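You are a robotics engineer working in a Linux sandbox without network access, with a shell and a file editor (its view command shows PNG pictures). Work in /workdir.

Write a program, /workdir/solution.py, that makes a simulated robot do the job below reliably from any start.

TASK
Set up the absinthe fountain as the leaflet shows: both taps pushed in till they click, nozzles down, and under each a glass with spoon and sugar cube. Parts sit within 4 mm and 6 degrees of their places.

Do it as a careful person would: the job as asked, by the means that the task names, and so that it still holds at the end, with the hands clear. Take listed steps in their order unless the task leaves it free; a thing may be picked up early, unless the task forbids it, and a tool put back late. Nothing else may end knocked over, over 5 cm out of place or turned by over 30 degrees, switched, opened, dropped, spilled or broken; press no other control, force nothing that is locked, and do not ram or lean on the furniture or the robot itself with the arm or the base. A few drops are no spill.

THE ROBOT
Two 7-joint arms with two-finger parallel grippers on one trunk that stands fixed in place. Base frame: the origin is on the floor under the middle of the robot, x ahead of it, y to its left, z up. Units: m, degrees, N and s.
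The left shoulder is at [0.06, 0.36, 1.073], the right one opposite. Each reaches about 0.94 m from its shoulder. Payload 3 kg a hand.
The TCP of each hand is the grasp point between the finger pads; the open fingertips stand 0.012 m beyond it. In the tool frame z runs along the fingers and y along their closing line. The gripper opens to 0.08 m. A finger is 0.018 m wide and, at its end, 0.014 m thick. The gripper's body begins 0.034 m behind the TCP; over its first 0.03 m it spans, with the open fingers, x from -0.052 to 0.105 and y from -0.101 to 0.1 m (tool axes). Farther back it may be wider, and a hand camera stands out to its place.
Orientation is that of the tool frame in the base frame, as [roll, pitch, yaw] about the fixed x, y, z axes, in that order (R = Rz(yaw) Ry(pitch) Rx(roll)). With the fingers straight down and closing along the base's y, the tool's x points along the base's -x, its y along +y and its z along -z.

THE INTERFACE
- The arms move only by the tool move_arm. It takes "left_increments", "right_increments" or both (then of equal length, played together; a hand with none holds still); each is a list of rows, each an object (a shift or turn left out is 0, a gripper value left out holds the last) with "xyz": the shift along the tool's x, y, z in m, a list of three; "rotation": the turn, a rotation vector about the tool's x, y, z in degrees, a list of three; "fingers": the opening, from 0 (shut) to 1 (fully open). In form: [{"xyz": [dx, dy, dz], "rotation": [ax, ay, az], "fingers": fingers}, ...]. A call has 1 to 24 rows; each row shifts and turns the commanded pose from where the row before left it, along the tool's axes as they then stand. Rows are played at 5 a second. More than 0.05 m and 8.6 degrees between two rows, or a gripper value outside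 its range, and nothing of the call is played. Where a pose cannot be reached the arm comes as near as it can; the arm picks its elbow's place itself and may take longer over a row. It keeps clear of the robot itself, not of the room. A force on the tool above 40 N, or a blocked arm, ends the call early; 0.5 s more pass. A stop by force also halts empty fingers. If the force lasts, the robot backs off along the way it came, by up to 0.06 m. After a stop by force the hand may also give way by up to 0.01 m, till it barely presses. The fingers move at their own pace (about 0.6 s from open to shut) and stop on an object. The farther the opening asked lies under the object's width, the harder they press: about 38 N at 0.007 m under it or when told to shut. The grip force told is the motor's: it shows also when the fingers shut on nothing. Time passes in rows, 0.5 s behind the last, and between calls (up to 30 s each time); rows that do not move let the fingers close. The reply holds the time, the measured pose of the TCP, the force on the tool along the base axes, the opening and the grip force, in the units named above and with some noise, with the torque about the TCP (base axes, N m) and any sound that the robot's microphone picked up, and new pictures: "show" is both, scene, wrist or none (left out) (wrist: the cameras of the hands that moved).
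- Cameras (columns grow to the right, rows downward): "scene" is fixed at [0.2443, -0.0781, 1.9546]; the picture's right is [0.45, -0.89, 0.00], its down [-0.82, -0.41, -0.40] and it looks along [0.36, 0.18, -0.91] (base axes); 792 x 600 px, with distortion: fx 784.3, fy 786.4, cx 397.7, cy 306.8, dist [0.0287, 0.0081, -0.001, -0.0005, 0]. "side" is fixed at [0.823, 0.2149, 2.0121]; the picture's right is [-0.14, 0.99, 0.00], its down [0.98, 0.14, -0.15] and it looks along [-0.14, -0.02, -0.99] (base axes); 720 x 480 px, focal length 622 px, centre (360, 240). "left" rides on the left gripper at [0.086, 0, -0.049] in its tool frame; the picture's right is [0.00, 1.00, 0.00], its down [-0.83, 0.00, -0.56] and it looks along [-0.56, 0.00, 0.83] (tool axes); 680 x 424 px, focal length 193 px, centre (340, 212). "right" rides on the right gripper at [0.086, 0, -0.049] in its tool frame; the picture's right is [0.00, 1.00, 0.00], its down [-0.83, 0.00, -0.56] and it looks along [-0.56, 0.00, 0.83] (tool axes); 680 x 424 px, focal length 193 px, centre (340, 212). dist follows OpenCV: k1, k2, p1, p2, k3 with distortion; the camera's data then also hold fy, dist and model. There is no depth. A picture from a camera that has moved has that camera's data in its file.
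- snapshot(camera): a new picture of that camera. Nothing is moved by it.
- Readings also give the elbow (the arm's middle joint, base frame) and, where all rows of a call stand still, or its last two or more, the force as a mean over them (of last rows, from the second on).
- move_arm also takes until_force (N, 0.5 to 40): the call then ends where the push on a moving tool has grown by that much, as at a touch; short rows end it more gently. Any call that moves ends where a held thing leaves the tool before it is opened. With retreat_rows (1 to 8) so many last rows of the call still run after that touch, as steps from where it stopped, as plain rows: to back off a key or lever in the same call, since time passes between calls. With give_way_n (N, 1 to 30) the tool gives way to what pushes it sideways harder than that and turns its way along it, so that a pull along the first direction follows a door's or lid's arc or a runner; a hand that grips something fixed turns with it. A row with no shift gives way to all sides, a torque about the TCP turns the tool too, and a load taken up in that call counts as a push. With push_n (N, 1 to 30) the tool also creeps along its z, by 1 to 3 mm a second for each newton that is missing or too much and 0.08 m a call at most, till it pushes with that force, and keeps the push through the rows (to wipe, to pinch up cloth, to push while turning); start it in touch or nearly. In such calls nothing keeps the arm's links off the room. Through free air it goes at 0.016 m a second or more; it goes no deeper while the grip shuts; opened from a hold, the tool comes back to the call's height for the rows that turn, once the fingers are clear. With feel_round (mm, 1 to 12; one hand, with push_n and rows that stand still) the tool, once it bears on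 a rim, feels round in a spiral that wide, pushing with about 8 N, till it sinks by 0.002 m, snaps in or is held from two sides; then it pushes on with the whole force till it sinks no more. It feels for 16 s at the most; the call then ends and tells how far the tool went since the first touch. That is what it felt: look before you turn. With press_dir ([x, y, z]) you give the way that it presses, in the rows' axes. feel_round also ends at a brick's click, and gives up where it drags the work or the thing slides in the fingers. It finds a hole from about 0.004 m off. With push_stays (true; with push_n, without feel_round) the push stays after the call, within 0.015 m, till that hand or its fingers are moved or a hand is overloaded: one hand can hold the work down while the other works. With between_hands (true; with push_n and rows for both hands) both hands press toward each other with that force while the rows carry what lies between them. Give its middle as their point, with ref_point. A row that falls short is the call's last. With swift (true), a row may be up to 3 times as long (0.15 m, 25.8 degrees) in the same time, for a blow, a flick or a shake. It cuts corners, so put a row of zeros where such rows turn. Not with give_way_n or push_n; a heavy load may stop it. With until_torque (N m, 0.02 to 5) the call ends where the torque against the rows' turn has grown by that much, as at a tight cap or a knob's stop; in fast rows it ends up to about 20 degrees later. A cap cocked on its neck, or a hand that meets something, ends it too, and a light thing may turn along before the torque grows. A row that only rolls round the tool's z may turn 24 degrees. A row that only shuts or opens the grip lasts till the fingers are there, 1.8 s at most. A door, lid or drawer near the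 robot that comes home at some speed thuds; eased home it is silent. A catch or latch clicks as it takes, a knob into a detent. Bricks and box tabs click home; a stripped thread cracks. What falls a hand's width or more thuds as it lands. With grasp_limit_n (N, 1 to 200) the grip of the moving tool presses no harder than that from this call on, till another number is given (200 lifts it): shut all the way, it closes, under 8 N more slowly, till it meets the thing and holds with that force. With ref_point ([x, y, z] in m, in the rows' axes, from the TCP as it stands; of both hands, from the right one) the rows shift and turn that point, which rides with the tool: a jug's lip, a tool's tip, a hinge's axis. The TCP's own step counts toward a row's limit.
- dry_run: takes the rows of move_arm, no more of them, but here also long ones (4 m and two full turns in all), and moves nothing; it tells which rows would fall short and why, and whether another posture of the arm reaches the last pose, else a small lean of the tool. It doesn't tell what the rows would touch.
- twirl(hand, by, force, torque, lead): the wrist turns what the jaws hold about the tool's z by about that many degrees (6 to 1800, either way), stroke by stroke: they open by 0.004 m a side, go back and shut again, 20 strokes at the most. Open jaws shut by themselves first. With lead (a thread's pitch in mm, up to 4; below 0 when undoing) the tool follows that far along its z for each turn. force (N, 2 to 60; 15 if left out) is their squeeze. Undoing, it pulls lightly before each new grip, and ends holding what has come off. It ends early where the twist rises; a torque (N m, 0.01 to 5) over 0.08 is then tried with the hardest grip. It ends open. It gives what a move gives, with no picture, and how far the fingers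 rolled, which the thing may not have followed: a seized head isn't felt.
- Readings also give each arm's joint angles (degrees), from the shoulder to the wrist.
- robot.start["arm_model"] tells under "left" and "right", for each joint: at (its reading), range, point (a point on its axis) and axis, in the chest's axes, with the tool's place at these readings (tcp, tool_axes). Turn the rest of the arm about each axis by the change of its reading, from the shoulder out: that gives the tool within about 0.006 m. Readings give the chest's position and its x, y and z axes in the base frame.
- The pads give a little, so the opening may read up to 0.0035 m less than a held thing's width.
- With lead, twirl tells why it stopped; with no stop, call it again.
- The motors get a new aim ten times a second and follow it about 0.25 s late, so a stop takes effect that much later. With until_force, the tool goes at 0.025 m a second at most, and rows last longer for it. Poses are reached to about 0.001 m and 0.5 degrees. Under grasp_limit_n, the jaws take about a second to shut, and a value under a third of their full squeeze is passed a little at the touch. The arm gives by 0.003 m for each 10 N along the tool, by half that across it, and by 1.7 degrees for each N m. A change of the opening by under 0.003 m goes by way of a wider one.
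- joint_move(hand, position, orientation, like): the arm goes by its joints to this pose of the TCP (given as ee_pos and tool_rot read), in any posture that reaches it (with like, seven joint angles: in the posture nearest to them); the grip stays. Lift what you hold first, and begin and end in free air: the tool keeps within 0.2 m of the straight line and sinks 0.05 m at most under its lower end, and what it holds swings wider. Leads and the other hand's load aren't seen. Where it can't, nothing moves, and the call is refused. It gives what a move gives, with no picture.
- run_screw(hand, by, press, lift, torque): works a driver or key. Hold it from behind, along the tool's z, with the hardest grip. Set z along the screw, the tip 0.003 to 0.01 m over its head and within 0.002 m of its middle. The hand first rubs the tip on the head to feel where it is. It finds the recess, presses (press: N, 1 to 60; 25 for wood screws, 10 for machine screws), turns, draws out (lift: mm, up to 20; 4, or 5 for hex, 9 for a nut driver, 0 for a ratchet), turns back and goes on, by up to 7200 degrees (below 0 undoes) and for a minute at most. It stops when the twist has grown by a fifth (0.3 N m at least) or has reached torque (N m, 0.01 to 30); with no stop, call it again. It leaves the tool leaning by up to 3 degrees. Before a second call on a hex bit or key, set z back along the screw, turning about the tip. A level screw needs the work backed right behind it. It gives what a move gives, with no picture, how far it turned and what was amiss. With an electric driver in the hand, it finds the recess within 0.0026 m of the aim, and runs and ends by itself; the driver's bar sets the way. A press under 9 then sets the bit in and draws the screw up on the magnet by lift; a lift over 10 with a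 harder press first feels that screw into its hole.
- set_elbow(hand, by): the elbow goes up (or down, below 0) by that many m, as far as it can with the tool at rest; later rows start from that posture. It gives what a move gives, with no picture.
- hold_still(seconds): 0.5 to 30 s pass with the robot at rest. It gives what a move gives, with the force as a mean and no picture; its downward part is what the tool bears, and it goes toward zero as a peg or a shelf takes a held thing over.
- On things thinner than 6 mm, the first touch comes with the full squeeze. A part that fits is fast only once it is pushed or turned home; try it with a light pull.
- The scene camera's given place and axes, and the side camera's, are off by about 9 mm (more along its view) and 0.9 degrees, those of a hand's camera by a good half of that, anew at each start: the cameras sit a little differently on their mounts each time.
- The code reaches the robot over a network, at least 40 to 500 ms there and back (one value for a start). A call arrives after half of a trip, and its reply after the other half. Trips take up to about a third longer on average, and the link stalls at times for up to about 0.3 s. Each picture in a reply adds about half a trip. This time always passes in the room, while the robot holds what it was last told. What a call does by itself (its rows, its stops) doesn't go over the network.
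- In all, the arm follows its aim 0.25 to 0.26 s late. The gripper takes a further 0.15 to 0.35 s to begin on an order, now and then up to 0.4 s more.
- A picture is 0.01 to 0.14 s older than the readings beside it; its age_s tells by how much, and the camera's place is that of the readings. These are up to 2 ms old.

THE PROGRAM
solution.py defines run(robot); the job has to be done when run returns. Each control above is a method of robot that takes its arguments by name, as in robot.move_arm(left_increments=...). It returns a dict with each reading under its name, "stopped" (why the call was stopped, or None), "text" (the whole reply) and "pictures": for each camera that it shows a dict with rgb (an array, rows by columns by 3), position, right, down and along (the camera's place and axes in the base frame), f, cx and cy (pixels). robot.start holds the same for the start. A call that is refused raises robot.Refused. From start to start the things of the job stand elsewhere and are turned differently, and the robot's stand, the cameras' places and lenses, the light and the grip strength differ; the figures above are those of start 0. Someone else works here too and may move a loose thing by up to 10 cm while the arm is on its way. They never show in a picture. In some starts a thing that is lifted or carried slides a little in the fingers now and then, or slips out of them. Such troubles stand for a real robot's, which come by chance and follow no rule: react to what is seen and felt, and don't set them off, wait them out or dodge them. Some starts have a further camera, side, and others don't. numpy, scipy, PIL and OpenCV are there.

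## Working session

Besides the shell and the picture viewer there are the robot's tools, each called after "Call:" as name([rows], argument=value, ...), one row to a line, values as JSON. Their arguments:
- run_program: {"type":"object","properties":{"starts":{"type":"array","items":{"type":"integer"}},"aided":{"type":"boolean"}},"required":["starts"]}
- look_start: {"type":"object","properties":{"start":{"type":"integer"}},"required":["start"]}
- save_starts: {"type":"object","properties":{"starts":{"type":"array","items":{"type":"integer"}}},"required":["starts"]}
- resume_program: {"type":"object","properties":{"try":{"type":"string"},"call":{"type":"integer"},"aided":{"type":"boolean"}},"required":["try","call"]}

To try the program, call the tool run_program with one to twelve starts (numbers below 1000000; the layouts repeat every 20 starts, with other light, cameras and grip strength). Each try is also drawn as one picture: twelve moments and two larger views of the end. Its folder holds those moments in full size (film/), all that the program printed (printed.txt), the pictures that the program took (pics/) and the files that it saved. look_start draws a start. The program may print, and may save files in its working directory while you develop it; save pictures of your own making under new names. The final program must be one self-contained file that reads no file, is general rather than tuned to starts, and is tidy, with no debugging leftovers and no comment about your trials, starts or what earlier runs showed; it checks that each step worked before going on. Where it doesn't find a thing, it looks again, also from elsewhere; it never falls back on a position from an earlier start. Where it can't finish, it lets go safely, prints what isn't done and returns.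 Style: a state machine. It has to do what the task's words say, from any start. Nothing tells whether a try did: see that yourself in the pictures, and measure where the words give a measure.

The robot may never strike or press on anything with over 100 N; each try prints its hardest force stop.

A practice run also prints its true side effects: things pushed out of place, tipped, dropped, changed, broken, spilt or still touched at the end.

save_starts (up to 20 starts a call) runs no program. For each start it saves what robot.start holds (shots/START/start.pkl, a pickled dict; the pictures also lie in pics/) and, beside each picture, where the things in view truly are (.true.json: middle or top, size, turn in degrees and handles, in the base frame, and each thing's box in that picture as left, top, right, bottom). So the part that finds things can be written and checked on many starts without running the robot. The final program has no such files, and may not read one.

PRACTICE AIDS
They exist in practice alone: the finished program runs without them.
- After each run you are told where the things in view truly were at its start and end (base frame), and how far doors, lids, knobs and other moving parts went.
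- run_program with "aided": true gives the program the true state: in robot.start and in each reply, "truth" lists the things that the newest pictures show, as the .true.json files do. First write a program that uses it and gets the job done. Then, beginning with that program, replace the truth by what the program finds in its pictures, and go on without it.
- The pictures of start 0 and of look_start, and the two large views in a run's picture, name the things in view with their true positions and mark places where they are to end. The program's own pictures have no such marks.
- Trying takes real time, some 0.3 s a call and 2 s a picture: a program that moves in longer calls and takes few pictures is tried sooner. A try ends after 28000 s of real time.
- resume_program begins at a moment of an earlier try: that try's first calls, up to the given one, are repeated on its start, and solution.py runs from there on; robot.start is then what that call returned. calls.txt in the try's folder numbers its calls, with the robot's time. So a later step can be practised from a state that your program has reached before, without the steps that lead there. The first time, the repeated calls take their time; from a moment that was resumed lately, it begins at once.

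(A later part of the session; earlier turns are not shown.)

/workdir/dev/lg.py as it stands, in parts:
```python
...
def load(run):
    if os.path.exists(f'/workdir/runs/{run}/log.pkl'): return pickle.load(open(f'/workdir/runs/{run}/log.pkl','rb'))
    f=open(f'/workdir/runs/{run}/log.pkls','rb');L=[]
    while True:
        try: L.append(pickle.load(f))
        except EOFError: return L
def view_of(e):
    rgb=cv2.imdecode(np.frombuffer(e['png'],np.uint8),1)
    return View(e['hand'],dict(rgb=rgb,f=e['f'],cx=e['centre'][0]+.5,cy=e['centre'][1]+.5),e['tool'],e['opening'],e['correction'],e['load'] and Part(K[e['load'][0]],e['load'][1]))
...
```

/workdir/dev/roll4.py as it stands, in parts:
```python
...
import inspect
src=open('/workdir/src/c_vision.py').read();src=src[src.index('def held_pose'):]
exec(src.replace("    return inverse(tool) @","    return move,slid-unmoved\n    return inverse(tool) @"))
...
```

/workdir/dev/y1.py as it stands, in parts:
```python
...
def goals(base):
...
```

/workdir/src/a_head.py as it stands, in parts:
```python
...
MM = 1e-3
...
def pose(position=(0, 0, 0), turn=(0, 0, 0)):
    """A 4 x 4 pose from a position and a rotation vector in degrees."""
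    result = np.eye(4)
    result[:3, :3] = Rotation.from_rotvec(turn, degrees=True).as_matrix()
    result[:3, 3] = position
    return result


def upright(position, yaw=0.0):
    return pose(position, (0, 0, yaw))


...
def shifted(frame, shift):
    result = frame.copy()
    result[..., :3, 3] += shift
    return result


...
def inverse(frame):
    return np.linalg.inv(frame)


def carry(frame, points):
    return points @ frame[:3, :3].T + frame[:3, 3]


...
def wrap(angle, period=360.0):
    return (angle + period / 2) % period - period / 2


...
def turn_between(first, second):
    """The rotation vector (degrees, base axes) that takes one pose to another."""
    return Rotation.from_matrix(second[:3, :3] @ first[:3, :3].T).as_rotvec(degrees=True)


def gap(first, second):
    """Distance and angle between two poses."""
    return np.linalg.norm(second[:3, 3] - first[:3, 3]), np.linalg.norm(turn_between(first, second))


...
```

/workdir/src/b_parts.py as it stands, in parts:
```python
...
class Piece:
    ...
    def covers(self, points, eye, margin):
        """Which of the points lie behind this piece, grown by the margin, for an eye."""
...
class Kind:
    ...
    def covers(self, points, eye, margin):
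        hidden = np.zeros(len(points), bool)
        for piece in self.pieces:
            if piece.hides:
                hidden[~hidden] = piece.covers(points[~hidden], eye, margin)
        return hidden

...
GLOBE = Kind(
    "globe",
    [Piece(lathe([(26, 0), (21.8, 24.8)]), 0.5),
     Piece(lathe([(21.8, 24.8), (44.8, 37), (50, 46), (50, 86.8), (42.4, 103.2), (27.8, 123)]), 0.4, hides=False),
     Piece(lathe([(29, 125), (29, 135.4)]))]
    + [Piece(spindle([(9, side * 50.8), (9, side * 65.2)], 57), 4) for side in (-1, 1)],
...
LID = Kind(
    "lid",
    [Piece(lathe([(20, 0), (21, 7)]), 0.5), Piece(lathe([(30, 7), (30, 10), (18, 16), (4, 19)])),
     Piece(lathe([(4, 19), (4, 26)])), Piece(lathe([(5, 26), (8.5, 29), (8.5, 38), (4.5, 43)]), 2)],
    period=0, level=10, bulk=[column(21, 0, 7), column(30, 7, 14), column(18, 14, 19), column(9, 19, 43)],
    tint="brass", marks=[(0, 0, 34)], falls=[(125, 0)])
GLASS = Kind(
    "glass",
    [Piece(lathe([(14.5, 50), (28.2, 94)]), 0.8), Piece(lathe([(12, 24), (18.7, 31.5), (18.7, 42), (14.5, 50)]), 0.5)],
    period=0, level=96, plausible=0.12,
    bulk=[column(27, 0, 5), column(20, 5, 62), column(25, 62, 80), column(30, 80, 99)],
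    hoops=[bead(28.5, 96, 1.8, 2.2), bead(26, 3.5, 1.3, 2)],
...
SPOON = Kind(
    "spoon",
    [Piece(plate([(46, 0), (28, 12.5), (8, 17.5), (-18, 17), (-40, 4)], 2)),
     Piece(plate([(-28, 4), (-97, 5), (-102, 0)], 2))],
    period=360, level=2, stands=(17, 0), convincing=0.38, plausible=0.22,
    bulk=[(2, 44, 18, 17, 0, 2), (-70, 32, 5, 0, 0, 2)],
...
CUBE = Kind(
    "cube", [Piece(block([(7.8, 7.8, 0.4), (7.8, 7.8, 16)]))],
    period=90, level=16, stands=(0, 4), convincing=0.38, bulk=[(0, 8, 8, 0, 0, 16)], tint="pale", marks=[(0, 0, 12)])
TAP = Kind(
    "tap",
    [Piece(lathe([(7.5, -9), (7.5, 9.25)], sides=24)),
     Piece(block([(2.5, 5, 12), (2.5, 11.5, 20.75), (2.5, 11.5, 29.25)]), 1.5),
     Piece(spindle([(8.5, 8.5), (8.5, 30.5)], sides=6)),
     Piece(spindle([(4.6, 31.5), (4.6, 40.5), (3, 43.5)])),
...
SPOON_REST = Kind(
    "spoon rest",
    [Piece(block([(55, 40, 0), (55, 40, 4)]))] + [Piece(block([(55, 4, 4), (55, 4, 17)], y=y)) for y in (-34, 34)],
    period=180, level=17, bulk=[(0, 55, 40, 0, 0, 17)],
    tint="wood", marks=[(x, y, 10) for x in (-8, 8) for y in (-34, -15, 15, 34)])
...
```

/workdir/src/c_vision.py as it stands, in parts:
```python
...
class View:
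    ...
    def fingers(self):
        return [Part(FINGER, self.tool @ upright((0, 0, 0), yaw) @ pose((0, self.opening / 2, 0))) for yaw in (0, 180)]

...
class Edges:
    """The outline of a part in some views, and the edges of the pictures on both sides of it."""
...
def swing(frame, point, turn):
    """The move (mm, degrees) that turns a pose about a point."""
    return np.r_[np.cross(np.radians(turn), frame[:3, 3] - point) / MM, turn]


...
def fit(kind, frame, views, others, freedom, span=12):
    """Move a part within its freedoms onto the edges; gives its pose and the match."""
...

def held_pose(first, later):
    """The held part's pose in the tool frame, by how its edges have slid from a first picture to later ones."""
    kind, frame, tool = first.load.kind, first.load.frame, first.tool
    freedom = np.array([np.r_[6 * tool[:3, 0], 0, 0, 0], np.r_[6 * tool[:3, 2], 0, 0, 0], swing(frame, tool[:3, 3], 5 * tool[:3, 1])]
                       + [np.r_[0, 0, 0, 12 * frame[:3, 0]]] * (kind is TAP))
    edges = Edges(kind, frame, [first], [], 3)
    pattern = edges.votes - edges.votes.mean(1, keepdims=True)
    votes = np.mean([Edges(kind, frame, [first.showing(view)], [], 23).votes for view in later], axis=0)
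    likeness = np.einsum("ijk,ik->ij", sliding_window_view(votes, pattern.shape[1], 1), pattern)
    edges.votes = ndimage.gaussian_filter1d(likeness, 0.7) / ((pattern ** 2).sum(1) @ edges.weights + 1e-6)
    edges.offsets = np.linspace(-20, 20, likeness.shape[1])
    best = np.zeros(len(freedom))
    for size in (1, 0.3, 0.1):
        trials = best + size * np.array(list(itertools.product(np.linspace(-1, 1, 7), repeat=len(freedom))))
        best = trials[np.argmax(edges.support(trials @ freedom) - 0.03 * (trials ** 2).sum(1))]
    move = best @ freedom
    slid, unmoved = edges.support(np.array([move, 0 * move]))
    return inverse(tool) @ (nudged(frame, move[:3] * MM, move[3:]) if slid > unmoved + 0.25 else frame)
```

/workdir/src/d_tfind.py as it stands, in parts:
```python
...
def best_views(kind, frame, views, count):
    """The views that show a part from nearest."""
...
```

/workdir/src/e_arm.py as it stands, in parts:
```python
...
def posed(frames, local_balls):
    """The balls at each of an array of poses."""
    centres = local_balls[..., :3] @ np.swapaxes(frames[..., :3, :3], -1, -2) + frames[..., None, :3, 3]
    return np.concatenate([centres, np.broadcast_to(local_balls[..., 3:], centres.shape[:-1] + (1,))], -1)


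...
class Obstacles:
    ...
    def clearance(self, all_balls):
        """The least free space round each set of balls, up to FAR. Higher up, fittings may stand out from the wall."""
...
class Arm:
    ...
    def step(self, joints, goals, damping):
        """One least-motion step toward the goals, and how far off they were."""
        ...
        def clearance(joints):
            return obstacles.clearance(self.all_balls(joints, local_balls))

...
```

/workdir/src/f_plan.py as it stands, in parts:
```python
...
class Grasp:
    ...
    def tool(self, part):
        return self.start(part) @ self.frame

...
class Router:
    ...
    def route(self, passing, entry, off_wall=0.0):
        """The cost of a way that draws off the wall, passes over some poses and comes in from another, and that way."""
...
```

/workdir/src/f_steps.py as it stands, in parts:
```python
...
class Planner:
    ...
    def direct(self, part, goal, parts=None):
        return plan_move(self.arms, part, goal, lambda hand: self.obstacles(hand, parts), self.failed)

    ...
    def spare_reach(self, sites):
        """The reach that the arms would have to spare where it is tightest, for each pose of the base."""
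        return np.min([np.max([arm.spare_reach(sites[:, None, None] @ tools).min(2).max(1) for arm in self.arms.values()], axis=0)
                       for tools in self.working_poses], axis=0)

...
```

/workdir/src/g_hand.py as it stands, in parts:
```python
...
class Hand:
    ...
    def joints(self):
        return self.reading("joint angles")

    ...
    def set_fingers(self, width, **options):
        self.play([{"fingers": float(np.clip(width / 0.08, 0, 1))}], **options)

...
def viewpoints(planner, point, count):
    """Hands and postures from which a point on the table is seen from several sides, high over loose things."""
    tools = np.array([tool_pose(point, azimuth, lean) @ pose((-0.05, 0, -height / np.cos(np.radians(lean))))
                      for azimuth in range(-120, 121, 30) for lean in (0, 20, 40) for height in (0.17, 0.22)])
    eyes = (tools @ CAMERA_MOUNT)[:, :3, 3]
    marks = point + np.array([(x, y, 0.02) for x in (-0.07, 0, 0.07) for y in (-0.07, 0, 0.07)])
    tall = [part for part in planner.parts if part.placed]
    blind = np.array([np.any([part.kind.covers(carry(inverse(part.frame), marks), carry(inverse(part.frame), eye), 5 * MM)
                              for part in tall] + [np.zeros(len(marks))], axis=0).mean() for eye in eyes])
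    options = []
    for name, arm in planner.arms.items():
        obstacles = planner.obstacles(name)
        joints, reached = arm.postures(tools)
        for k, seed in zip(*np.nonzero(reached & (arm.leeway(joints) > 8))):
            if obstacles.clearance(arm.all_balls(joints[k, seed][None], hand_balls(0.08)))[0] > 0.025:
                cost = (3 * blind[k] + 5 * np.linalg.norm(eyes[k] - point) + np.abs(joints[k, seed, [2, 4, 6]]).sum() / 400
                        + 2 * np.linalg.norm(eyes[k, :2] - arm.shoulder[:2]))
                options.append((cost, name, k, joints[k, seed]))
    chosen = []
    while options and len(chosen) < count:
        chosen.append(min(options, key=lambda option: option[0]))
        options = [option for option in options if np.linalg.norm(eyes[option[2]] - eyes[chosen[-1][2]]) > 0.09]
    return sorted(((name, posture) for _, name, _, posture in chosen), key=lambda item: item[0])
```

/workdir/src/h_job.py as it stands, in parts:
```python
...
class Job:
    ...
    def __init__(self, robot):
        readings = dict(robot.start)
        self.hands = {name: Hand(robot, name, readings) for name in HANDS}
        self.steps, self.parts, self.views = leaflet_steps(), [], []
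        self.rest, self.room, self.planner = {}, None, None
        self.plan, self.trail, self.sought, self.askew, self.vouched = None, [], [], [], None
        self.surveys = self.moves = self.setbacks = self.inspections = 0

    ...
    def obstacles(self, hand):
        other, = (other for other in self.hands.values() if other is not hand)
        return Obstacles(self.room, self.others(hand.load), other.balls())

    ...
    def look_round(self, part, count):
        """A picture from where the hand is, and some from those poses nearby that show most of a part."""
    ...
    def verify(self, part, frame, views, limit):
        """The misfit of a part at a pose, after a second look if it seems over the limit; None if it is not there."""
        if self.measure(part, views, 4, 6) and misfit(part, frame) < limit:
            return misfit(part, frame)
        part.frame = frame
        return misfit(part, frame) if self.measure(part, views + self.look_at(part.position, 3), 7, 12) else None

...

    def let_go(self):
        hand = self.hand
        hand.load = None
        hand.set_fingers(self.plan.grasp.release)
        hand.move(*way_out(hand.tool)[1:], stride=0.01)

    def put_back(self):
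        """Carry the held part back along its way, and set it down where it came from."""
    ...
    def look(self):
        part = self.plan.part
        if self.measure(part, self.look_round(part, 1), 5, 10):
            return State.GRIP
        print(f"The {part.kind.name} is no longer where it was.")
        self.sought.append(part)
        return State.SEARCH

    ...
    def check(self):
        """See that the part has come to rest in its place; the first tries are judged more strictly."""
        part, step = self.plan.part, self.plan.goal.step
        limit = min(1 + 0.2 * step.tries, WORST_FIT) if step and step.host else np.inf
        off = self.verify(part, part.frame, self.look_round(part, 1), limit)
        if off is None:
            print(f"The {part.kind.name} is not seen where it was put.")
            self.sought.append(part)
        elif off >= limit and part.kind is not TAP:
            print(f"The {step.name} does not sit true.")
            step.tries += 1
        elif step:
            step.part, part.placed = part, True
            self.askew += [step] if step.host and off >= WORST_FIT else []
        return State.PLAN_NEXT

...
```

View /tmp/a.png

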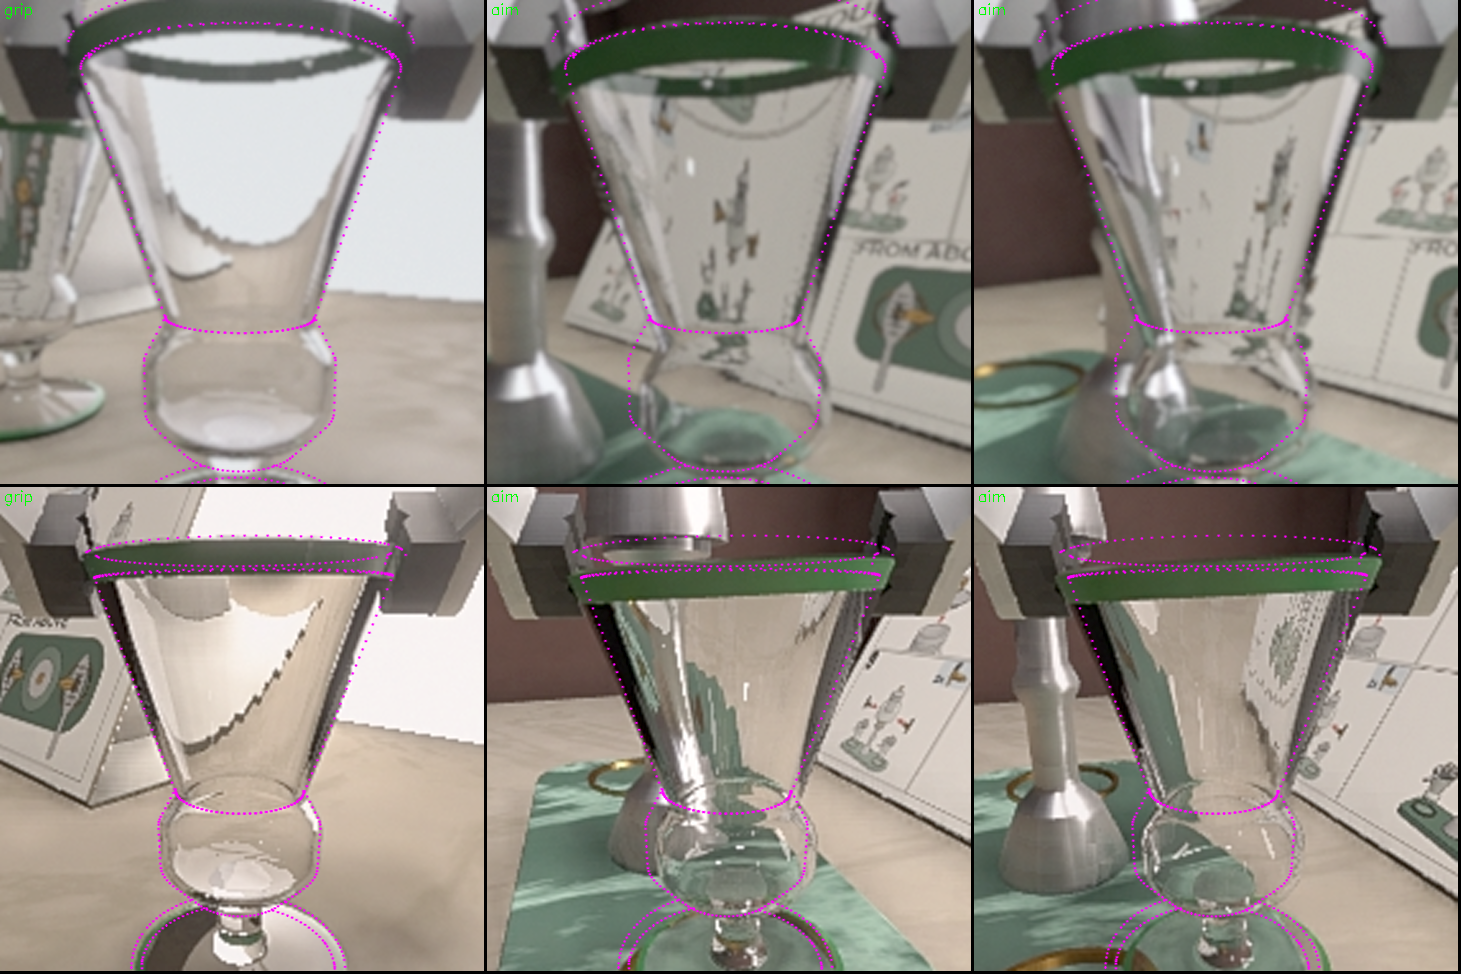

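```bash
cd /workdir; export OMP_NUM_THREADS=1 OPENBLAS_NUM_THREADS=1; python - <<'E'
p='src/c_vision.py';s=open(p).read()
old=s[s.index("    freedom = np.array([np.r_[6 * tool[:3, 0], 0, 0, 0]"):s.index("    edges = Edges(kind, frame, [first], [], 3)")]
new='''    across, closing, along, grip = tool[:3].T
    rolls = {TAP: [swing(frame, frame[:3, 3], 12 * frame[:3, 0])], GLOBE: [swing(frame, grip, 4 * frame[:3, 2])],
             GLASS: [swing(frame, grip, 4 * np.cross(closing, frame[:3, 2]))]}
    freedom = np.array([np.r_[6 * across, 0, 0, 0], np.r_[6 * along, 0, 0, 0], swing(frame, grip, 5 * closing),
                        *rolls.get(kind, [])])
'''
open('/tmp/old_held.py','w').write(s[s.index('def held_pose'):].replace('def held_pose','def old_held'))
open(p,'w').write(s.replace(old,new))
E
cat > /tmp/d.py <<'E'
exec(open('/workdir/dev/lg.py').read());exec(open('/tmp/old_held.py').read())
np.set_printoptions(precision=1)
for run in sorted(glob.glob('/workdir/runs/030*')+glob.glob('/workdir/runs/028*')+glob.glob('/workdir/runs/029_start4')):
    run=run.split('/')[-1];L=load(run);n=0
    for mv,g in itertools.groupby(L,key=lambda e:e['move']):
        g=list(g);a=[e for e in g if e['state']=='grip' and e['load']];b=[e for e in g if e['state']=='aim' and e['load']]
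        if not a or not b or a[0]['load'][0] not in('glass','globe'): continue
        f=view_of(a[0]);V=[view_of(e) for e in b];h0=inverse(f.tool)@f.load.frame;n+=1
        o,w=old_held(f,V),held_pose(f,V)
        if gap(o,h0)[0]+gap(w,h0)[0]>1e-6 or gap(w,h0)[1]>.01:
            T=V[0].tool;d=lambda h:np.r_[((T@h)[:3,3]-(T@h0)[:3,3])*1e3,turn_between(T@h0,T@h)]
            print(run,mv,f.load.kind.name,'old',d(o),'new',d(w),'new-old',(d(w)-d(o))[:3],flush=True)
    print(run,n,end='; ')
E
python /tmp/d.py;  cat /tmp/m1.txt /tmp/m2.txt | cut -c1-200
```

```text
028_start70 3; 028_start71 10 glass old [-1.   2.3 -1.9  1.4  0.6 -0. ] new [ 3.7  2.7 -1.9  2.1 -1.8  0. ] new-old [ 4.7  0.4 -0. ]
028_start71 4; 028_start72 3; 028_start73 6 glass old [ 0.1 -0.1 -1.1 -0.1 -0.1 -0. ] new [ 0.5  0.1 -1.1 -0.  -0.3 -0. ] new-old [0.4 0.2 0. ]
028_start73 3; 028_start75 3; 028_start77 4; 028_start78 3; 028_start79 4; 029_start4 3 globe old [ 5.4 -1.5 -7.6 -0.6 -1.9 -0. ] new [ 3.7 -1.  -4.6  0.1  0.3  1.9] new-old [-1.7  0.5  3. ]
029_start4 2; 030_start80 7 glass old [ 0.   0.1 -3.3 -1.9  0.7  0. ] new [ 3.6 -0.3 -2.5 -0.4 -2.  -0. ] new-old [ 3.5 -0.4  0.8]
030_start80 4; 030_start81 1; 030_start82 3; 030_start83 3; 030_start84 3 globe old [ 0.3  0.3 -3.   0.1 -0.1 -0. ] new [ 0.3  0.3 -3.   0.1 -0.1  0.5] new-old [ 0. -0. -0.]
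030_start84 8 glass old [-0.9  1.6 -1.5  0.7  0.4 -0. ] new [ 2.   0.7 -1.4  1.  -0.8 -0. ] new-old [ 2.9 -0.9  0.2]
030_start84 5; 030_start85 4; 030_start86 4; 030_start87 3 globe old [0. 0. 0. 0. 0. 0.] new [ 1.1 -0.4 -3.  -0.2 -0.5 -3.2] new-old [ 1.1 -0.4 -3. ]
030_start87 11 glass old [-2.5 -2.1 -4.8 -0.2  0.3 -0. ] new [-0.3 -4.5 -4.4 -2.4 -0.  -0. ] new-old [ 2.2 -2.4  0.4]
030_start87 6; 
```

```bash
cd /workdir; ps aux | grep movetest | head; cat /tmp/m1.txt /tmp/m2.txt | cut -c1-200; python - <<'E'
p='src/h_job.py';s=open(p).read()
s=s.replace('''    def let_go(self):
        hand = self.hand
        hand.load = None
        hand.set_fingers(self.plan.grasp.release)
''','''    def let_go(self):
        """Open the fingers and draw back. A white cube on a bright spoon shows best while the hand still shades it."""
        hand = self.hand
        hand.load = None
        hand.set_fingers(self.plan.grasp.release)
        self.views = [hand.look()] if self.plan.part.kind is CUBE else []
''')
s=s.replace("off = self.verify(part, part.frame, self.look_round(part, 1), limit)","off = self.verify(part, part.frame, self.views + self.look_round(part, 1), limit)")
s=s.replace('''            step.tries += 1
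''','''            step.tries += 1
            self.vouched = step.host.part
''')
open(p,'w').write(s)
E
grep -n "self.views" src/h_job.py
```

```text
agent    13777  0.0  0.0   4320  2636 ?        S    06:44   0:00 grep movetest
38:        self.steps, self.parts, self.views = leaflet_steps(), [], []
173:            self.hand.held = held_pose(self.views[0], views)
197:        self.views = [hand.look()] if self.plan.part.kind is CUBE else []
223:                self.views.append(hand.look())
226:        self.views = self.views[-20:]
227:        corrections, cloud = calibrate(self.views)
230:        self.room = measure_room(self.views, cloud)
236:            part = (kind is SPOON_REST and rest_under_spoons(self.views, self.parts, self.room.table)
237:                    or best_part(kind, self.views, self.parts, self.room.table, *self.room.corners()))
245:        self.views = []
317:        self.trail, self.views = [plan.origin], [hand.look()]
387:        off = self.verify(part, part.frame, self.views + self.look_round(part, 1), limit)
```

```bash
cd /workdir; python - <<'E'
p='src/h_job.py';s=open(p).read()
s=s.replace("        self.plan, self.trail, self.sought, self.askew, self.vouched = None, [], [], [], None\n",
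"""        self.plan, self.trail, self.gripped_view, self.parting_views = None, [], None, []
        self.sought, self.askew, self.vouched = [], [], None
""")
s=s.replace("held_pose(self.views[0], views)","held_pose(self.gripped_view, views)")
s=s.replace("self.views = [hand.look()] if self.plan.part.kind is CUBE","self.parting_views = [hand.look()] if self.plan.part.kind is CUBE")
s=s.replace("self.trail, self.views = [plan.origin], [hand.look()]","self.trail, self.gripped_view = [plan.origin], hand.look()")
s=s.replace("self.views + self.look_round(part, 1), limit","self.parting_views + self.look_round(part, 1), limit")
open(p,'w').write(s)
E
grep -n "\.views" dev/*bench.py | head; sleep 570; cat /tmp/m1.txt /tmp/m2.txt | cut -c1-200
```

```text
0 n 24 bad 0 t137
2 n 24 bad 0 t194
4 n 24 bad 0 t195
  FAIL 6 cube 0.884 -0.057 -9 wall gap 0.636 []
  FAIL 6 cube 0.860 -0.025 -16 wall gap 0.604 []
6 n 24 bad 2 t170
1 n 24 bad 0 t241
3 n 24 bad 0 t181
5 n 24 bad 0 t148
7 n 24 bad 0 t143
```

```bash
cd /workdir; sed -n 1,59p src/d_survey.py; cat src/d_tfind.py
```

```text
# ---------------------------------------------------------------- calibrating the cameras, measuring the room

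def matched_features(views):
    """For each pair of views: their numbers and the pixels of what both show."""
    sift, found = cv2.SIFT_create(contrastThreshold=0.01), []
    for view in views:
        points, looks = sift.detectAndCompute(cv2.cvtColor(view.rgb, cv2.COLOR_RGB2GRAY), None)
        found.append((np.array([point.pt for point in points]) - 0.25, np.sqrt(looks / looks.sum(1, keepdims=True))))
    pairs = []
    for i, j in itertools.combinations(range(len(views)), 2):
        nearest = cv2.BFMatcher().knnMatch(found[i][1], found[j][1], 2)
        indices = np.array([(a.queryIdx, a.trainIdx) for a, b in nearest if a.distance < 0.8 * b.distance], int)
        first, second = (found[k][0][column] for k, column in zip((i, j), indices.reshape(-1, 2).T))
        moved = np.linalg.norm(first - second, axis=1) > 3
        pairs.append((i, j, first[moved], second[moved]))
    return pairs


def ray_misses(first, second, first_pixels, second_pixels):
    """By how many pixels the rays through matched features miss each other."""
    a, b = first.rays(first_pixels), second.rays(second_pixels)
    baseline = second.eye - first.eye
    normal_a, normal_b = np.cross(baseline, b), np.cross(a, baseline)
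    slopes = [normal @ view.frame[:3, :2] * (rays @ view.frame[:3, 2:3]) / view.focal
              for normal, rays, view in ((normal_a, a, first), (normal_b, b, second))]
    return np.einsum("ij,ij->i", a, normal_a) / np.linalg.norm(np.hstack(slopes), axis=1)


def calibrate(views):
    """Find how each camera really sits on its hand; gives the corrections and a cloud of points."""
    def corrections(values):
        return {hand: pose(row[:3] * MM, row[3:]) for hand, row in zip(HANDS, values.reshape(2, 6))}

    def misses(values):
        by_hand = corrections(values)
        for view in views:
            view.frame = view.tool @ CAMERA_MOUNT @ by_hand[view.hand]
        return [ray_misses(views[i], views[j], a, b) for i, j, a, b in pairs]

    pairs, values = matched_features(views), np.zeros(12)
    spread = np.tile((20, 20, 20, 2, 2, 2), 2)
    for limit in (10, 4, 1.5, 1.0):
        pairs = [(i, j, a[abs(miss) < limit], b[abs(miss) < limit]) for (i, j, a, b), miss in zip(pairs, misses(values))]
        pairs = [pair for pair in pairs if len(pair[2]) >= 8]
        values = least_squares(lambda trial: np.concatenate(misses(trial) + [trial / spread]), values,
                               loss="cauchy", f_scale=limit / 4).x
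    misses(values)
    cloud = []
    for i, j, first_pixels, second_pixels in pairs:
        a, b = views[i].rays(first_pixels), views[j].rays(second_pixels)
        normal = np.cross(a, b)
        size = np.einsum("ij,ij->i", normal, normal)
        reach = np.einsum("ij,ij->i", np.cross(views[j].eye - views[i].eye, b), normal) / np.maximum(size, 1e-9)
        cloud.append((views[i].eye + reach[:, None] * a)[(size > 0.03) & (reach > 0.05) & (reach < 0.8)])
    return corrections(values), np.vstack(cloud)


def table_height(cloud):
    """The lowest level at which points lie far and wide."""
# ---------------------------------------------------------------- finding the parts

def best_views(kind, frame, views, count):
    """The views that show a part from nearest."""
    points = carry(frame, kind.corners[::max(1, len(kind.corners) // 24)])

    def merit(view):
        pixels, inside = view.project(points)
        return (inside * sample(view.open_sight, pixels)).mean() / np.linalg.norm(points.mean(0) - view.eye)

    return sorted(views, key=merit, reverse=True)[:count]


def tint_match(kind, frame, views, others):
    """From 0 to 1: how well the colour at the marks of a part fits it."""
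    points, seen = carry(frame, kind.marks), []
    for view in views:
        pixels, inside = view.project(points)
        seen += list(sample(view.tints[kind.tint], pixels)[inside & ~view.hidden(points, others)] / 255)
    return sum(seen) / (len(seen) + 1)


class Layers:
    """The edges and colours that some views show in level slices through the room, between two corners."""

    def __init__(self, views, low, high, cell, reach):
        border = int(reach / cell) + 2

        def padded(layer):
            return np.pad(ndimage.gaussian_filter(np.float32(layer), 0.7), border)

        edges = cache(lambda height: TopView(views, height, low, high, cell).edges())
        self.along = cache(lambda height, angle: padded(-(edges(height) * np.exp(-2j * np.radians(angle))).real))
        self.tint = cache(lambda height, name: padded(TopView(views, height, low, high, cell).tint(name)))
        self.low, self.cell, self.border = low, cell, border

    def mean(self, layers, points):
        """For an origin in each cell: the mean of what the layers hold at points round it."""
        starts = np.rint(points[:, :2] / self.cell).astype(int) + self.border
        rows, columns = np.array(layers[0].shape) - 2 * self.border
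        total = np.zeros((rows, columns), np.float32)
        for layer, (i, j) in zip(layers, starts):
            total += layer[i:i + rows, j:j + columns]
        return total / len(points)

    def likely_places(self, kind, rest):
        """Scores and poses at which the level edges and the colour speak for a part that rests in some way."""
        points, steps, _ = kind.outline(carry(inverse(rest), np.array([0, 0, 10.0])))
        standing = tilt_of(rest) == 0
        keep = np.abs(unit(steps) @ rest[2, :3]) < (0.2 if standing else 0.6)
        keep &= np.abs(points[:, 2] - kind.level * MM) < (5 * MM if standing else np.inf)
        keep = np.flatnonzero(keep)[::max(1, keep.sum() // (120 if standing else 50))]
        points, steps, marks = carry(rest, points[keep]), steps[keep] @ rest[:3, :3].T, carry(rest, kind.marks)
        levels, mark_levels = (np.rint(array[:, 2] / 0.005) * 0.005 for array in (points, marks))
        if standing:
            levels[:] = rest[2, 3] + kind.level * MM
        extent = np.linalg.norm(points[:, :2], axis=1).max()
        yaws = np.arange(0, (kind.period or 1) if standing else 360, min(150 * self.cell / extent, 15))
        best, chosen = -np.inf, 0
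        for yaw in yaws:
            turn = upright((0, 0, 0), yaw)
            angles = np.rint((np.degrees(np.arctan2(steps[:, 1], steps[:, 0])) + yaw) / 15) % 12 * 15
            score = (self.mean(list(map(self.along, levels, angles)), carry(turn, points))
                     + 0.25 * self.mean([self.tint(level, kind.tint) for level in mark_levels], carry(turn, marks)))
            best, chosen = np.maximum(best, score), np.where(score > best, yaw, chosen)
        cells = np.argwhere(best == ndimage.maximum_filter(best, int(0.02 / self.cell)))
        cells = cells[np.argsort(-best[tuple(cells.T)])[:60]]
        return [(best[i, j], upright((*(self.low + self.cell * np.array([i, j])), 0), chosen[i, j]) @ rest) for i, j in cells]


@cache
def sketch(kind, eye):
    """A few points and steps along the outline of a round part, less its fittings, for an eye at a grid point."""
    points, steps, weights = kind.outline(kind.middle + 0.05 * np.array(eye))
    lengths = np.cumsum(np.where(weights > 1, 0, weights) * np.linalg.norm(steps, axis=1))
    chosen = np.searchsorted(lengths, np.linspace(0.01, 0.99, 60) * lengths[-1])
    return points[chosen], steps[chosen]


def lying_places(kind, rest, views, low, high, tile=0.06):
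    """Scores and poses for a round part on its side, whose outline differs from view to view; one for each tile."""
    def scores(frame, view):
        points, steps = sketch(kind, tuple(np.rint(6 * unit(carry(inverse(frame), view.eye) - kind.middle))))
        pixels, inside = view.project(carry(frame, points) + shifts[:, None])
        u, v = unit(view.project(carry(frame, points + steps))[0] - view.project(carry(frame, points))[0]).T
        return (np.einsum("ijk,kj->ij", sample(view.edge_field, pixels), [v * v - u * u, -2 * u * v]) * inside).mean(1)

    offsets = np.linspace(-tile / 2, tile / 2, 15)
    shifts = np.array([(x, y, 0) for x in offsets for y in offsets])
    rest, found = shifted(rest, carry(rest, kind.middle) * (-1, -1, 0)), []
    for x, y in itertools.product(*(np.arange(a + tile / 2, b, tile) for a, b in zip(low, high))):
        frames = [upright((x, y, 0), yaw) @ rest for yaw in np.arange(0, 360, min(0.7 / kind.reach, 12))]
        near = best_views(kind, frames[0], views, 3)
        table = np.array([sum(scores(frame, view) for view in near) for frame in frames])
        turn, shift = np.unravel_index(table.argmax(), table.shape)
        found.append((table.max(), shifted(frames[turn], shifts[shift])))
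    return found


def overlaps(part, others):
    """Whether a part would lie inside one of the others."""
    points = part.kind.samples[::7, :3]
    points = carry(part.frame, points[points[:, 2] > -5 * MM])
    return any((other.distance(points) < -2.5 * MM).mean() > 0.04
               or (other.kind is part.kind and gap(other.frame, part.frame)[0] < 0.6 * part.kind.reach + 6 * MM)
               for other in others if other.kind is not DISH)


def hangs_or_sinks(part, others, table):
    """Whether a cube would be over the table with nothing under it, or at the table's level where something is."""
    borne = any(other.distance(part.position[None])[0] < 3 * MM for other in others)
    return part.kind is CUBE and borne == (part.position[2] < table + MM)


def best_part(kind, views, others, table, low, high, fallen=False, tops=()):
    """The likeliest part of a kind, besides the others, that the views show between two corners; or None.

    One that may have fallen is also looked for on its side, and at the heights of some tops.
    """
    def refined(frame, shift):
        near, tilted = best_views(kind, frame, views, 5), tilt_of(frame) > 0
        turn = 9 if kind.guises > 2 and not tilted else min((0.3 + 0.3 * tilted) / kind.reach, 12)
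        moves = (all_moves if tilted else level_moves)(kind, frame, shift, turn)
        frame, match = fit(kind, frame, near, others, moves)
        if tilted and kind.lowest(frame) < table + 4 * MM:
            frame = raised(frame, table - kind.lowest(frame))
            frame, match = fit(kind, frame, near, others, level_moves(kind, frame, 2, 2))
        return match + 0.1 * tint_match(kind, frame, near, others) - 0.03 * tilted, frame

    def likeliest(places, count):
        parts = (Part(kind, frame) for _, frame in sorted(places, key=lambda place: -place[0]))
        possible = (part.frame for part in parts if not overlaps(part, others) and not hangs_or_sinks(part, others, table))
        return list(itertools.islice(possible, count))

    def guises(frame, count):
        return [frame @ upright((0, 0, 0), turn) for turn in np.arange(count) * kind.period / count]

    layers, frames = Layers(views, low, high, 2 * MM, 2 * kind.reach), []
    for stand in kind.stands + tops * (kind is not TAP):
        standing = likeliest(layers.likely_places(kind, pose((0, 0, table + stand * MM))), 5)
        frames += [guise for frame in standing for guise in guises(frame, kind.guises)]
    rests = [raised(kind.resting(*fall), table + stand * MM) for fall in kind.falls * fallen for stand in (0, *tops[:2])]
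    if kind in (SPOON, TAP):
        frames += likeliest([place for rest in rests for place in layers.likely_places(kind, rest)], 14)
    else:
        lying = [frame for rest in rests for frame in likeliest(lying_places(kind, rest, views, low, high), 4)]
        frames += [guise for frame in lying for guise in guises(frame, 6 if kind.period else 1)]
    if not frames:
        return None
    _, frame = max((refined(frame, 4) for frame in frames), key=lambda item: item[0])
    score, frame = max((refined(guise, 2) for guise in guises(frame, kind.guises)), key=lambda item: item[0])
    return Part(kind, frame) if score >= kind.convincing else None


def rest_under_spoons(views, others, table):
    """The spoon rest, which is mostly hidden, by the two spoons that lie on it; or None."""
    spoons = [part.frame for part in others if part.kind is SPOON and part.position[2] > table + 0.01]
    if len(spoons) < 2:
        return None
    frame = between(*spoons, 2)[0] @ upright(np.array([-17.5, 0, -SPOON_REST.level]) * MM, 90)
    frame, match = fit(SPOON_REST, frame, best_views(SPOON_REST, frame, views, 5), others, level_moves(SPOON_REST, frame, 4, 2))
    return Part(SPOON_REST, frame) if match > SPOON_REST.plausible else None
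```

```bash
sleep 575; cat /tmp/m1.txt /tmp/m2.txt | cut -c1-200
```

```text
0 n 24 bad 0 t137
2 n 24 bad 0 t194
4 n 24 bad 0 t195
  FAIL 6 cube 0.884 -0.057 -9 wall gap 0.636 []
  FAIL 6 cube 0.860 -0.025 -16 wall gap 0.604 []
6 n 24 bad 2 t170
  FAIL 8 cube 0.640 0.025 -107 wall gap 0.603 []
8 n 24 bad 1 t221
10 n 24 bad 0 t173
12 n 24 bad 0 t147
1 n 24 bad 0 t241
3 n 24 bad 0 t181
5 n 24 bad 0 t148
7 n 24 bad 0 t143
9 n 24 bad 0 t168
11 n 24 bad 0 t145
13 n 24 bad 0 t166
```

```bash
cd /workdir; grep -h "no longer where" runs/02[2-9]*/printed.txt runs/030*/printed.txt | sort | uniq -c; sleep 420; cat /tmp/m1.txt /tmp/m2.txt | cut -c1-200 | grep -v "bad 0"; pgrep -f movetest
```

```text
      2 The base is no longer where it was.
      8 The basket is no longer where it was.
      1 The cube is no longer where it was.
      2 The glass is no longer where it was.
      4 The globe is no longer where it was.
      2 The lid is no longer where it was.
      2 The spoon is no longer where it was.
      3 The tap is no longer where it was.
  FAIL 6 cube 0.884 -0.057 -9 wall gap 0.636 []
  FAIL 6 cube 0.860 -0.025 -16 wall gap 0.604 []
6 n 24 bad 2 t170
  FAIL 8 cube 0.640 0.025 -107 wall gap 0.603 []
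8 n 24 bad 1 t221
  FAIL 17 glass 0.896 -0.052 20 wall gap 0.630 ['rgla:R36(63>72)1.7']
17 n 24 bad 1 t111
```

```bash
cd /workdir; awk 'length>120{print FILENAME":"FNR":"$0}' src/*.py | sed 's/^src\///'; cat /tmp/m1.txt /tmp/m2.txt | wc -l
```

```text
a_head.py:102:    frames[:, :3, :3] = Rotation.from_rotvec(shares * turn_between(first, second), degrees=True).as_matrix() @ first[:3, :3]
b_parts.py:231:    falls=[(tilt, turn) for tilt, step in ((30, 60), (56, 30), (82, 30), (120, 30), (147, 45)) for turn in range(0, 360, step)])
c_vision.py:206:    return np.vstack([np.diag((shift, shift, 3, 0, 0, 0))[:3], [swing(frame, carry(frame, kind.middle), turn * axis) for axis in axes]])
d_survey.py:43:        pairs = [(i, j, a[abs(miss) < limit], b[abs(miss) < limit]) for (i, j, a, b), miss in zip(pairs, misses(values))]
d_survey.py:115:            total += (uu * u * u + 2 * uv * u * v + vv * v * v) * (weight * strength / (strength + 0.04) / (size + 1e-9))
d_tfind.py:68:        return [(best[i, j], upright((*(self.low + self.cell * np.array([i, j])), 0), chosen[i, j]) @ rest) for i, j in cells]
d_tfind.py:132:        possible = (part.frame for part in parts if not overlaps(part, others) and not hangs_or_sinks(part, others, table))
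d_tfind.py:142:    rests = [raised(kind.resting(*fall), table + stand * MM) for fall in kind.falls * fallen for stand in (0, *tops[:2])]
d_tfind.py:161:    frame, match = fit(SPOON_REST, frame, best_views(SPOON_REST, frame, views, 5), others, level_moves(SPOON_REST, frame, 4, 2))
f_plan.py:65:        gripping, carrying = (axis @ tool_pose((0, 0, place * MM), azimuth, angle, flipped) @ pose((0, 0, (depth - 12) * MM))
f_plan.py:98:              for grasp in grasps_at(x, 0.5, width, (0, 180), (0, 7, 14, 24, 36), cost=cost, gape=8 * MM, probe=3 * MM)],
f_plan.py:100:RIMS = {"stem": (123, 40), "globe": (132, 58), "glass": (95, 60)}      # height and width by which a heavy part is picked up
f_plan.py:178:    _, first, back = np.unique(ways.round(5).reshape(len(ways), -1) + 0.0, axis=0, return_index=True, return_inverse=True)
f_plan.py:266:            found += [self.route(passing, entry) for passing in (shifted(thirds, aside), shifted(thirds, -aside), in_front)]
f_steps.py:96:        stretch = np.sort([np.linalg.norm(frames[:, :2, 3] - arm.shoulder[:2], axis=1) for arm in self.arms.values()], axis=0)
f_steps.py:97:        cost = (np.maximum(stretch[int(for_both)] - 0.72, 0) / 0.05 + crowding / 0.03 + 0.5 * (frames[:, 0, 3] < room.front + 0.06)
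f_steps.py:121:        """A move that lays a toppled part down in the open in a new way: on its side if it can, top toward the robot."""
f_steps.py:125:            if any(other is part and gap(frame, upright((0, 0, 0), yaw) @ rest)[1] < 30 for other, frame in self.laid_out):
f_steps.py:142:            spots = itertools.islice(self.roomy_spots(part, goal.frame, self.parts + later, True), 5 if part.toppled else 12)
f_steps.py:191:        return np.min([np.max([arm.spare_reach(sites[:, None, None] @ tools).min(2).max(1) for arm in self.arms.values()], axis=0)
f_steps.py:231:        fallen = [part for part in self.parts if part.toppled or part.kind is SPOON and part.position[2] < self.room.table + 0.01]
f_steps.py:237:        plans = {(part, step): self.direct(part, goals[step], [other for other in self.parts if other is not occupants[step]])
g_hand.py:115:    free = through & (obstacles.clearance(posed(ways, body)).min(1) > wanted) & (hand.arm.spare_reach(ways[:, -1]) > 4 * MM)
g_hand.py:117:    merits = {k: Edges(part.kind, part.frame, [view.moved_to(ways[k, -1])], others, 1).weights.sum() for k in np.flatnonzero(free)}
g_hand.py:132:    blind = np.array([np.any([part.kind.covers(carry(inverse(part.frame), marks), carry(inverse(part.frame), eye), 5 * MM)
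g_hand.py:140:                cost = (3 * blind[k] + 5 * np.linalg.norm(eyes[k] - point) + np.abs(joints[k, seed, [2, 4, 6]]).sum() / 400
h_job.py:11:INVENTORY = [BASE, TAP_BLOCK, DISH, GLOBE, STEM, BASKET, GLASS, GLASS, TAP, TAP, SPOON, SPOON, SPOON_REST, LID, CUBE, CUBE]
h_job.py:16:TOPS = {GLASS: (16,), LID: (17, 26), TAP: (16, 26), SPOON: (18, 26, 115), CUBE: (17, 26, 117)}    # mm; where they may land
h_job.py:18:FEELERS = [(0, 0), (0, 1), (1, 0), (-1, 0), (0, -1), (1, 1), (-1, 1), (-1, -1), (1, -1), (0, 2), (2, 0), (-2, 0), (0, -2)]
h_job.py:171:        """Take into account how the held part has slid since it was gripped. A cube hardly shows between the fingers."""
h_job.py:297:            for y, x in itertools.product(np.linspace(low[1] + 0.12, high[1] - 0.15, 5), (low[0] + 0.1, high[0] - 0.12)):
24
```

```bash
cd /workdir; cat > /tmp/wrap.py <<'E'
def sub(f,*pairs):
    p='/workdir/src/'+f;s=open(p).read()
    for a,b in zip(pairs[::2],pairs[1::2]):
        assert s.count(a)==1,(f,a,s.count(a));s=s.replace(a,b)
    open(p,'w').write(s)
E
python - <<'E'
exec(open('/tmp/wrap.py').read())
sub('a_head.py',"    frames[:, :3, :3] = Rotation.from_rotvec(shares * turn_between(first, second), degrees=True).as_matrix() @ first[:3, :3]\n",
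"    turns = Rotation.from_rotvec(shares * turn_between(first, second), degrees=True)\n    frames[:, :3, :3] = turns.as_matrix() @ first[:3, :3]\n")
sub('b_parts.py',"(147, 45)) for turn in range","(147, 45))\n           for turn in range")
sub('c_vision.py',"    return np.vstack([np.diag((shift, shift, 3, 0, 0, 0))[:3], [swing(frame, carry(frame, kind.middle), turn * axis) for axis in axes]])",
"    swings = [swing(frame, carry(frame, kind.middle), turn * axis) for axis in axes]\n    return np.vstack([np.diag((shift, shift, 3, 0, 0, 0))[:3], swings])")
sub('d_survey.py',"b[abs(miss) < limit]) for (i, j, a, b)","b[abs(miss) < limit])\n                 for (i, j, a, b)",
"            total += (uu * u * u + 2 * uv * u * v + vv * v * v) * (weight * strength / (strength + 0.04) / (size + 1e-9))",
"            clarity = weight * strength / (strength + 0.04)\n            total += (uu * u * u + 2 * uv * u * v + vv * v * v) * (clarity / (size + 1e-9))")
sub('d_tfind.py',"chosen[i, j]) @ rest) for i, j in cells]","chosen[i, j]) @ rest)\n                for i, j in cells]",
"(part.frame for part in parts if not overlaps","(part.frame for part in parts\n                    if not overlaps",
"table + stand * MM) for fall in kind.falls","table + stand * MM)\n             for fall in kind.falls",
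"    frame, match = fit(SPOON_REST, frame, best_views(SPOON_REST, frame, views, 5), others, level_moves",
"    near = best_views(SPOON_REST, frame, views, 5)\n    frame, match = fit(SPOON_REST, frame, near, others, level_moves")
sub('f_plan.py',"""azimuth, angle, flipped) @ pose((0, 0, (depth - 12) * MM))
                              for angle""","""azimuth, angle, flipped)
                              @ pose((0, 0, (depth - 12) * MM)) for angle""",
"(0, 7, 14, 24, 36), cost=cost, gape=8 * MM, probe=3 * MM)],","(0, 7, 14, 24, 36), cost=cost,\n                                     gape=8 * MM, probe=3 * MM)],",
"""RIMS = {"stem": (123, 40), "globe": (132, 58), "glass": (95, 60)}      # height and width by which a heavy part is picked up
HANGING_TILT = 22                                                      # at which the pads then stop its swing""",
"""RIMS = {"stem": (123, 40), "globe": (132, 58), "glass": (95, 60)}   # height and width at which a heavy part is held
HANGING_TILT = 22                                                   # at which the pads then stop its swing""",
"    _, first, back = np.unique(ways.round(5).reshape(len(ways), -1) + 0.0, axis=0,","    keys = ways.round(5).reshape(len(ways), -1) + 0.0\n    _, first, back = np.unique(keys, axis=0,",
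"            found += [self.route(passing, entry) for passing in (shifted(thirds, aside), shifted(thirds, -aside), in_front)]",
"            detours = shifted(thirds, aside), shifted(thirds, -aside), in_front\n            found += [self.route(passing, entry) for passing in detours]")
sub('f_steps.py',"axis=1) for arm in self.arms.values()], axis=0)\n        cost = (np.maximum(stretch[int(for_both)] - 0.72, 0) / 0.05 + crowding / 0.03 + 0.5",
"axis=1)\n                           for arm in self.arms.values()], axis=0)\n        cost = (np.maximum(stretch[int(for_both)] - 0.72, 0) / 0.05 + crowding / 0.03\n                + 0.5",
"A move that lays a toppled part down in the open in a new way: on its side if it can, top toward the robot.","A move that lays a toppled part down in the open in a new way, best on its side and top toward the robot.",
"            if any(other is part and gap(frame, upright((0, 0, 0), yaw) @ rest)[1] < 30 for other, frame in self.laid_out):",
"            laid = upright((0, 0, 0), yaw) @ rest\n            if any(other is part and gap(frame, laid)[1] < 30 for other, frame in self.laid_out):",
"self.parts + later, True), 5 if part.toppled else 12)","self.parts + later, True),\n                                     5 if part.toppled else 12)",
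"""        return np.min([np.max([arm.spare_reach(sites[:, None, None] @ tools).min(2).max(1) for arm in self.arms.values()], axis=0)
                       for tools in self.working_poses], axis=0)""",
"""        spare = np.array([[arm.spare_reach(sites[:, None, None] @ tools).min(2).max(1) for arm in self.arms.values()]
                          for tools in self.working_poses])
        return spare.max(1).min(0)""",
"for part in self.parts if part.toppled or part.kind is SPOON","for part in self.parts\n                  if part.toppled or part.kind is SPOON",
"""        plans = {(part, step): self.direct(part, goals[step], [other for other in self.parts if other is not occupants[step]])
                 for part in parts for step in due}""",
"""        scenes = {step: [other for other in self.parts if other is not occupants[step]] for step in due}
        plans = {(part, step): self.direct(part, goals[step], scenes[step]) for part in parts for step in due}""")
sub('g_hand.py',"    free = through & (obstacles.clearance(posed(ways, body)).min(1) > wanted) & (hand.arm.spare_reach(ways[:, -1]) > 4 * MM)",
"    free = (through & (obstacles.clearance(posed(ways, body)).min(1) > wanted)\n            & (hand.arm.spare_reach(ways[:, -1]) > 4 * MM))",
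".weights.sum() for k in np.flatnonzero(free)}",".weights.sum()\n              for k in np.flatnonzero(free)}",
"""    tall = [part for part in planner.parts if part.placed]
    blind = np.array([np.any([part.kind.covers(carry(inverse(part.frame), marks), carry(inverse(part.frame), eye), 5 * MM)
                              for part in tall]""","""    tall = [(part.kind, inverse(part.frame)) for part in planner.parts if part.placed]
    blind = np.array([np.any([kind.covers(carry(back, marks), carry(back, eye), 5 * MM)
                              for kind, back in tall]""",
"""np.linalg.norm(eyes[k] - point) + np.abs(joints[k, seed, [2, 4, 6]]).sum() / 400
                        + 2""","""np.linalg.norm(eyes[k] - point)
                        + np.abs(joints[k, seed, [2, 4, 6]]).sum() / 400
                        + 2""")
sub('h_job.py',"TAP, TAP, SPOON, SPOON, SPOON_REST","TAP, TAP,\n             SPOON, SPOON, SPOON_REST",
"TOPS = {GLASS: (16,), LID: (17, 26), TAP: (16, 26), SPOON: (18, 26, 115), CUBE: (17, 26, 117)}    # mm; where they may land",
"TOPS = {GLASS: (16,), LID: (17, 26), TAP: (16, 26),        # mm; heights on which they may land\n        SPOON: (18, 26, 115), CUBE: (17, 26, 117)}",
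"(-1, -1), (1, -1), (0, 2)","(-1, -1), (1, -1),\n           (0, 2)",
"Take into account how the held part has slid since it was gripped. A cube hardly shows between the fingers.","Allow for how the held part has slid since it was gripped. A cube is checked once it lies.",
"            for y, x in itertools.product(np.linspace(low[1] + 0.12, high[1] - 0.15, 5), (low[0] + 0.1, high[0] - 0.12)):",
"            rows = low[0] + 0.1, high[0] - 0.12\n            for y, x in itertools.product(np.linspace(low[1] + 0.12, high[1] - 0.15, 5), rows):")
E
awk 'length>120{print FILENAME":"FNR":"$0}' src/*.py; cat /tmp/m1.txt /tmp/m2.txt | grep -v "bad 0" | cut -c1-150; pgrep -f movetest; export OMP_NUM_THREADS=1 OPENBLAS_NUM_THREADS=1; python dev/plantest.py 2 | cut -c1-700
```

```text
  FAIL 6 cube 0.884 -0.057 -9 wall gap 0.636 []
  FAIL 6 cube 0.860 -0.025 -16 wall gap 0.604 []
6 n 24 bad 2 t170
  FAIL 8 cube 0.640 0.025 -107 wall gap 0.603 []
8 n 24 bad 1 t221
  FAIL 17 glass 0.896 -0.052 20 wall gap 0.630 ['rgla:R36(63>72)1.7']
17 n 24 bad 1 t111
2 [9] base@0.77,0.21:L0(90>84)0.9 ~cub@0.55,-0.08:L0(175>174)1.9 stem:L0(-47>-6)2.2 glob:L0(-138>-66)2.2 bask:L0(-110>-111)2.1 lid:L0(-57>-51)2.1 rgla:R36(55>54)1.7 lgla:L36(-45>-66)3.3 lspo:L10(-3>-6)3.9 rspo:L10(-3>-6)3.2 rcub:R48(-96>-96)3.4 lcub:L24(-85>-96)4.3 ltap:L24(1>-96)2.7 rtap:L24(1>84)2.9 t51
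```

```bash
cd /workdir; cat src/*.py dev/spy.py > solution.py; python -c "import ast;ast.parse(open('solution.py').read())"
```

```text
(no output)
```

Call:
run_program(starts=[88,89,90,91,92,93,94,95,96,97,98,99])

```text
start 88: the simulator could not run this start; take another

start 89: the simulator could not run this start; take another

start 90: the simulator could not run this start; take another

start 91: the simulator could not run this start; take another

start 92: the simulator could not run this start; take another

start 93: the simulator could not run this start; take another

start 94: the simulator could not run this start; take another

start 95: the simulator could not run this start; take another

start 96: the simulator could not run this start; take another

start 97: the simulator could not run this start; take another

start 98: the simulator could not run this start; take another

start 99: the simulator could not run this start; take another
```

```bash
cd /workdir; ls runs | tail -14; ls -la runs/031* 2>/dev/null | head -20; df -h . | tail -1; free -m; wc -l solution.py; cat src/*.py dev/spy.py | cmp - solution.py && echo same; ps aux | grep python | head -5
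```

```text
030_start86
030_start87
031_start88
031_start89
031_start90
031_start91
031_start92
031_start93
031_start94
031_start95
031_start96
031_start97
031_start98
031_start99
runs/031_start88:
total 5672
drwxr-xr-x   4 agent agent    4096 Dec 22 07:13 .
drwxr-xr-x 105 agent agent    4096 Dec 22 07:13 ..
drwxr-xr-x   2 agent agent    4096 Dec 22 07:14 .link
-rw-r--r--   1 agent agent 5661884 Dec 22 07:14 log.pkls
drwxr-xr-x   2 agent agent    4096 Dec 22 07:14 pics
-rw-r--r--   1 agent agent       0 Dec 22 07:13 printed.txt
-rw-r--r--   1 agent agent  122766 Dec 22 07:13 solution.py
-rw-r--r--   1 agent agent      12 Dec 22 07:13 trace.txt

runs/031_start89:
total 5296
drwxr-xr-x   4 agent agent    4096 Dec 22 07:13 .
drwxr-xr-x 105 agent agent    4096 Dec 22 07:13 ..
drwxr-xr-x   2 agent agent    4096 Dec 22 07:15 .link
-rw-r--r--   1 agent agent 5277028 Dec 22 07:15 log.pkls
drwxr-xr-x   2 agent agent    4096 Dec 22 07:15 pics
-rw-r--r--   1 agent agent       0 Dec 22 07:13 printed.txt
-rw-r--r--   1 agent agent  122766 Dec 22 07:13 solution.py
/dev/vda        252G  7.4G   74G  10% /
               total        used        free      shared  buff/cache   available
Mem:            3987         277        3804          13          58        3709
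Swap:              0           0           0
2427 solution.py
same
agent    13173  0.0  0.0   4320  2664 ?        S    08:31   0:00 grep python
```

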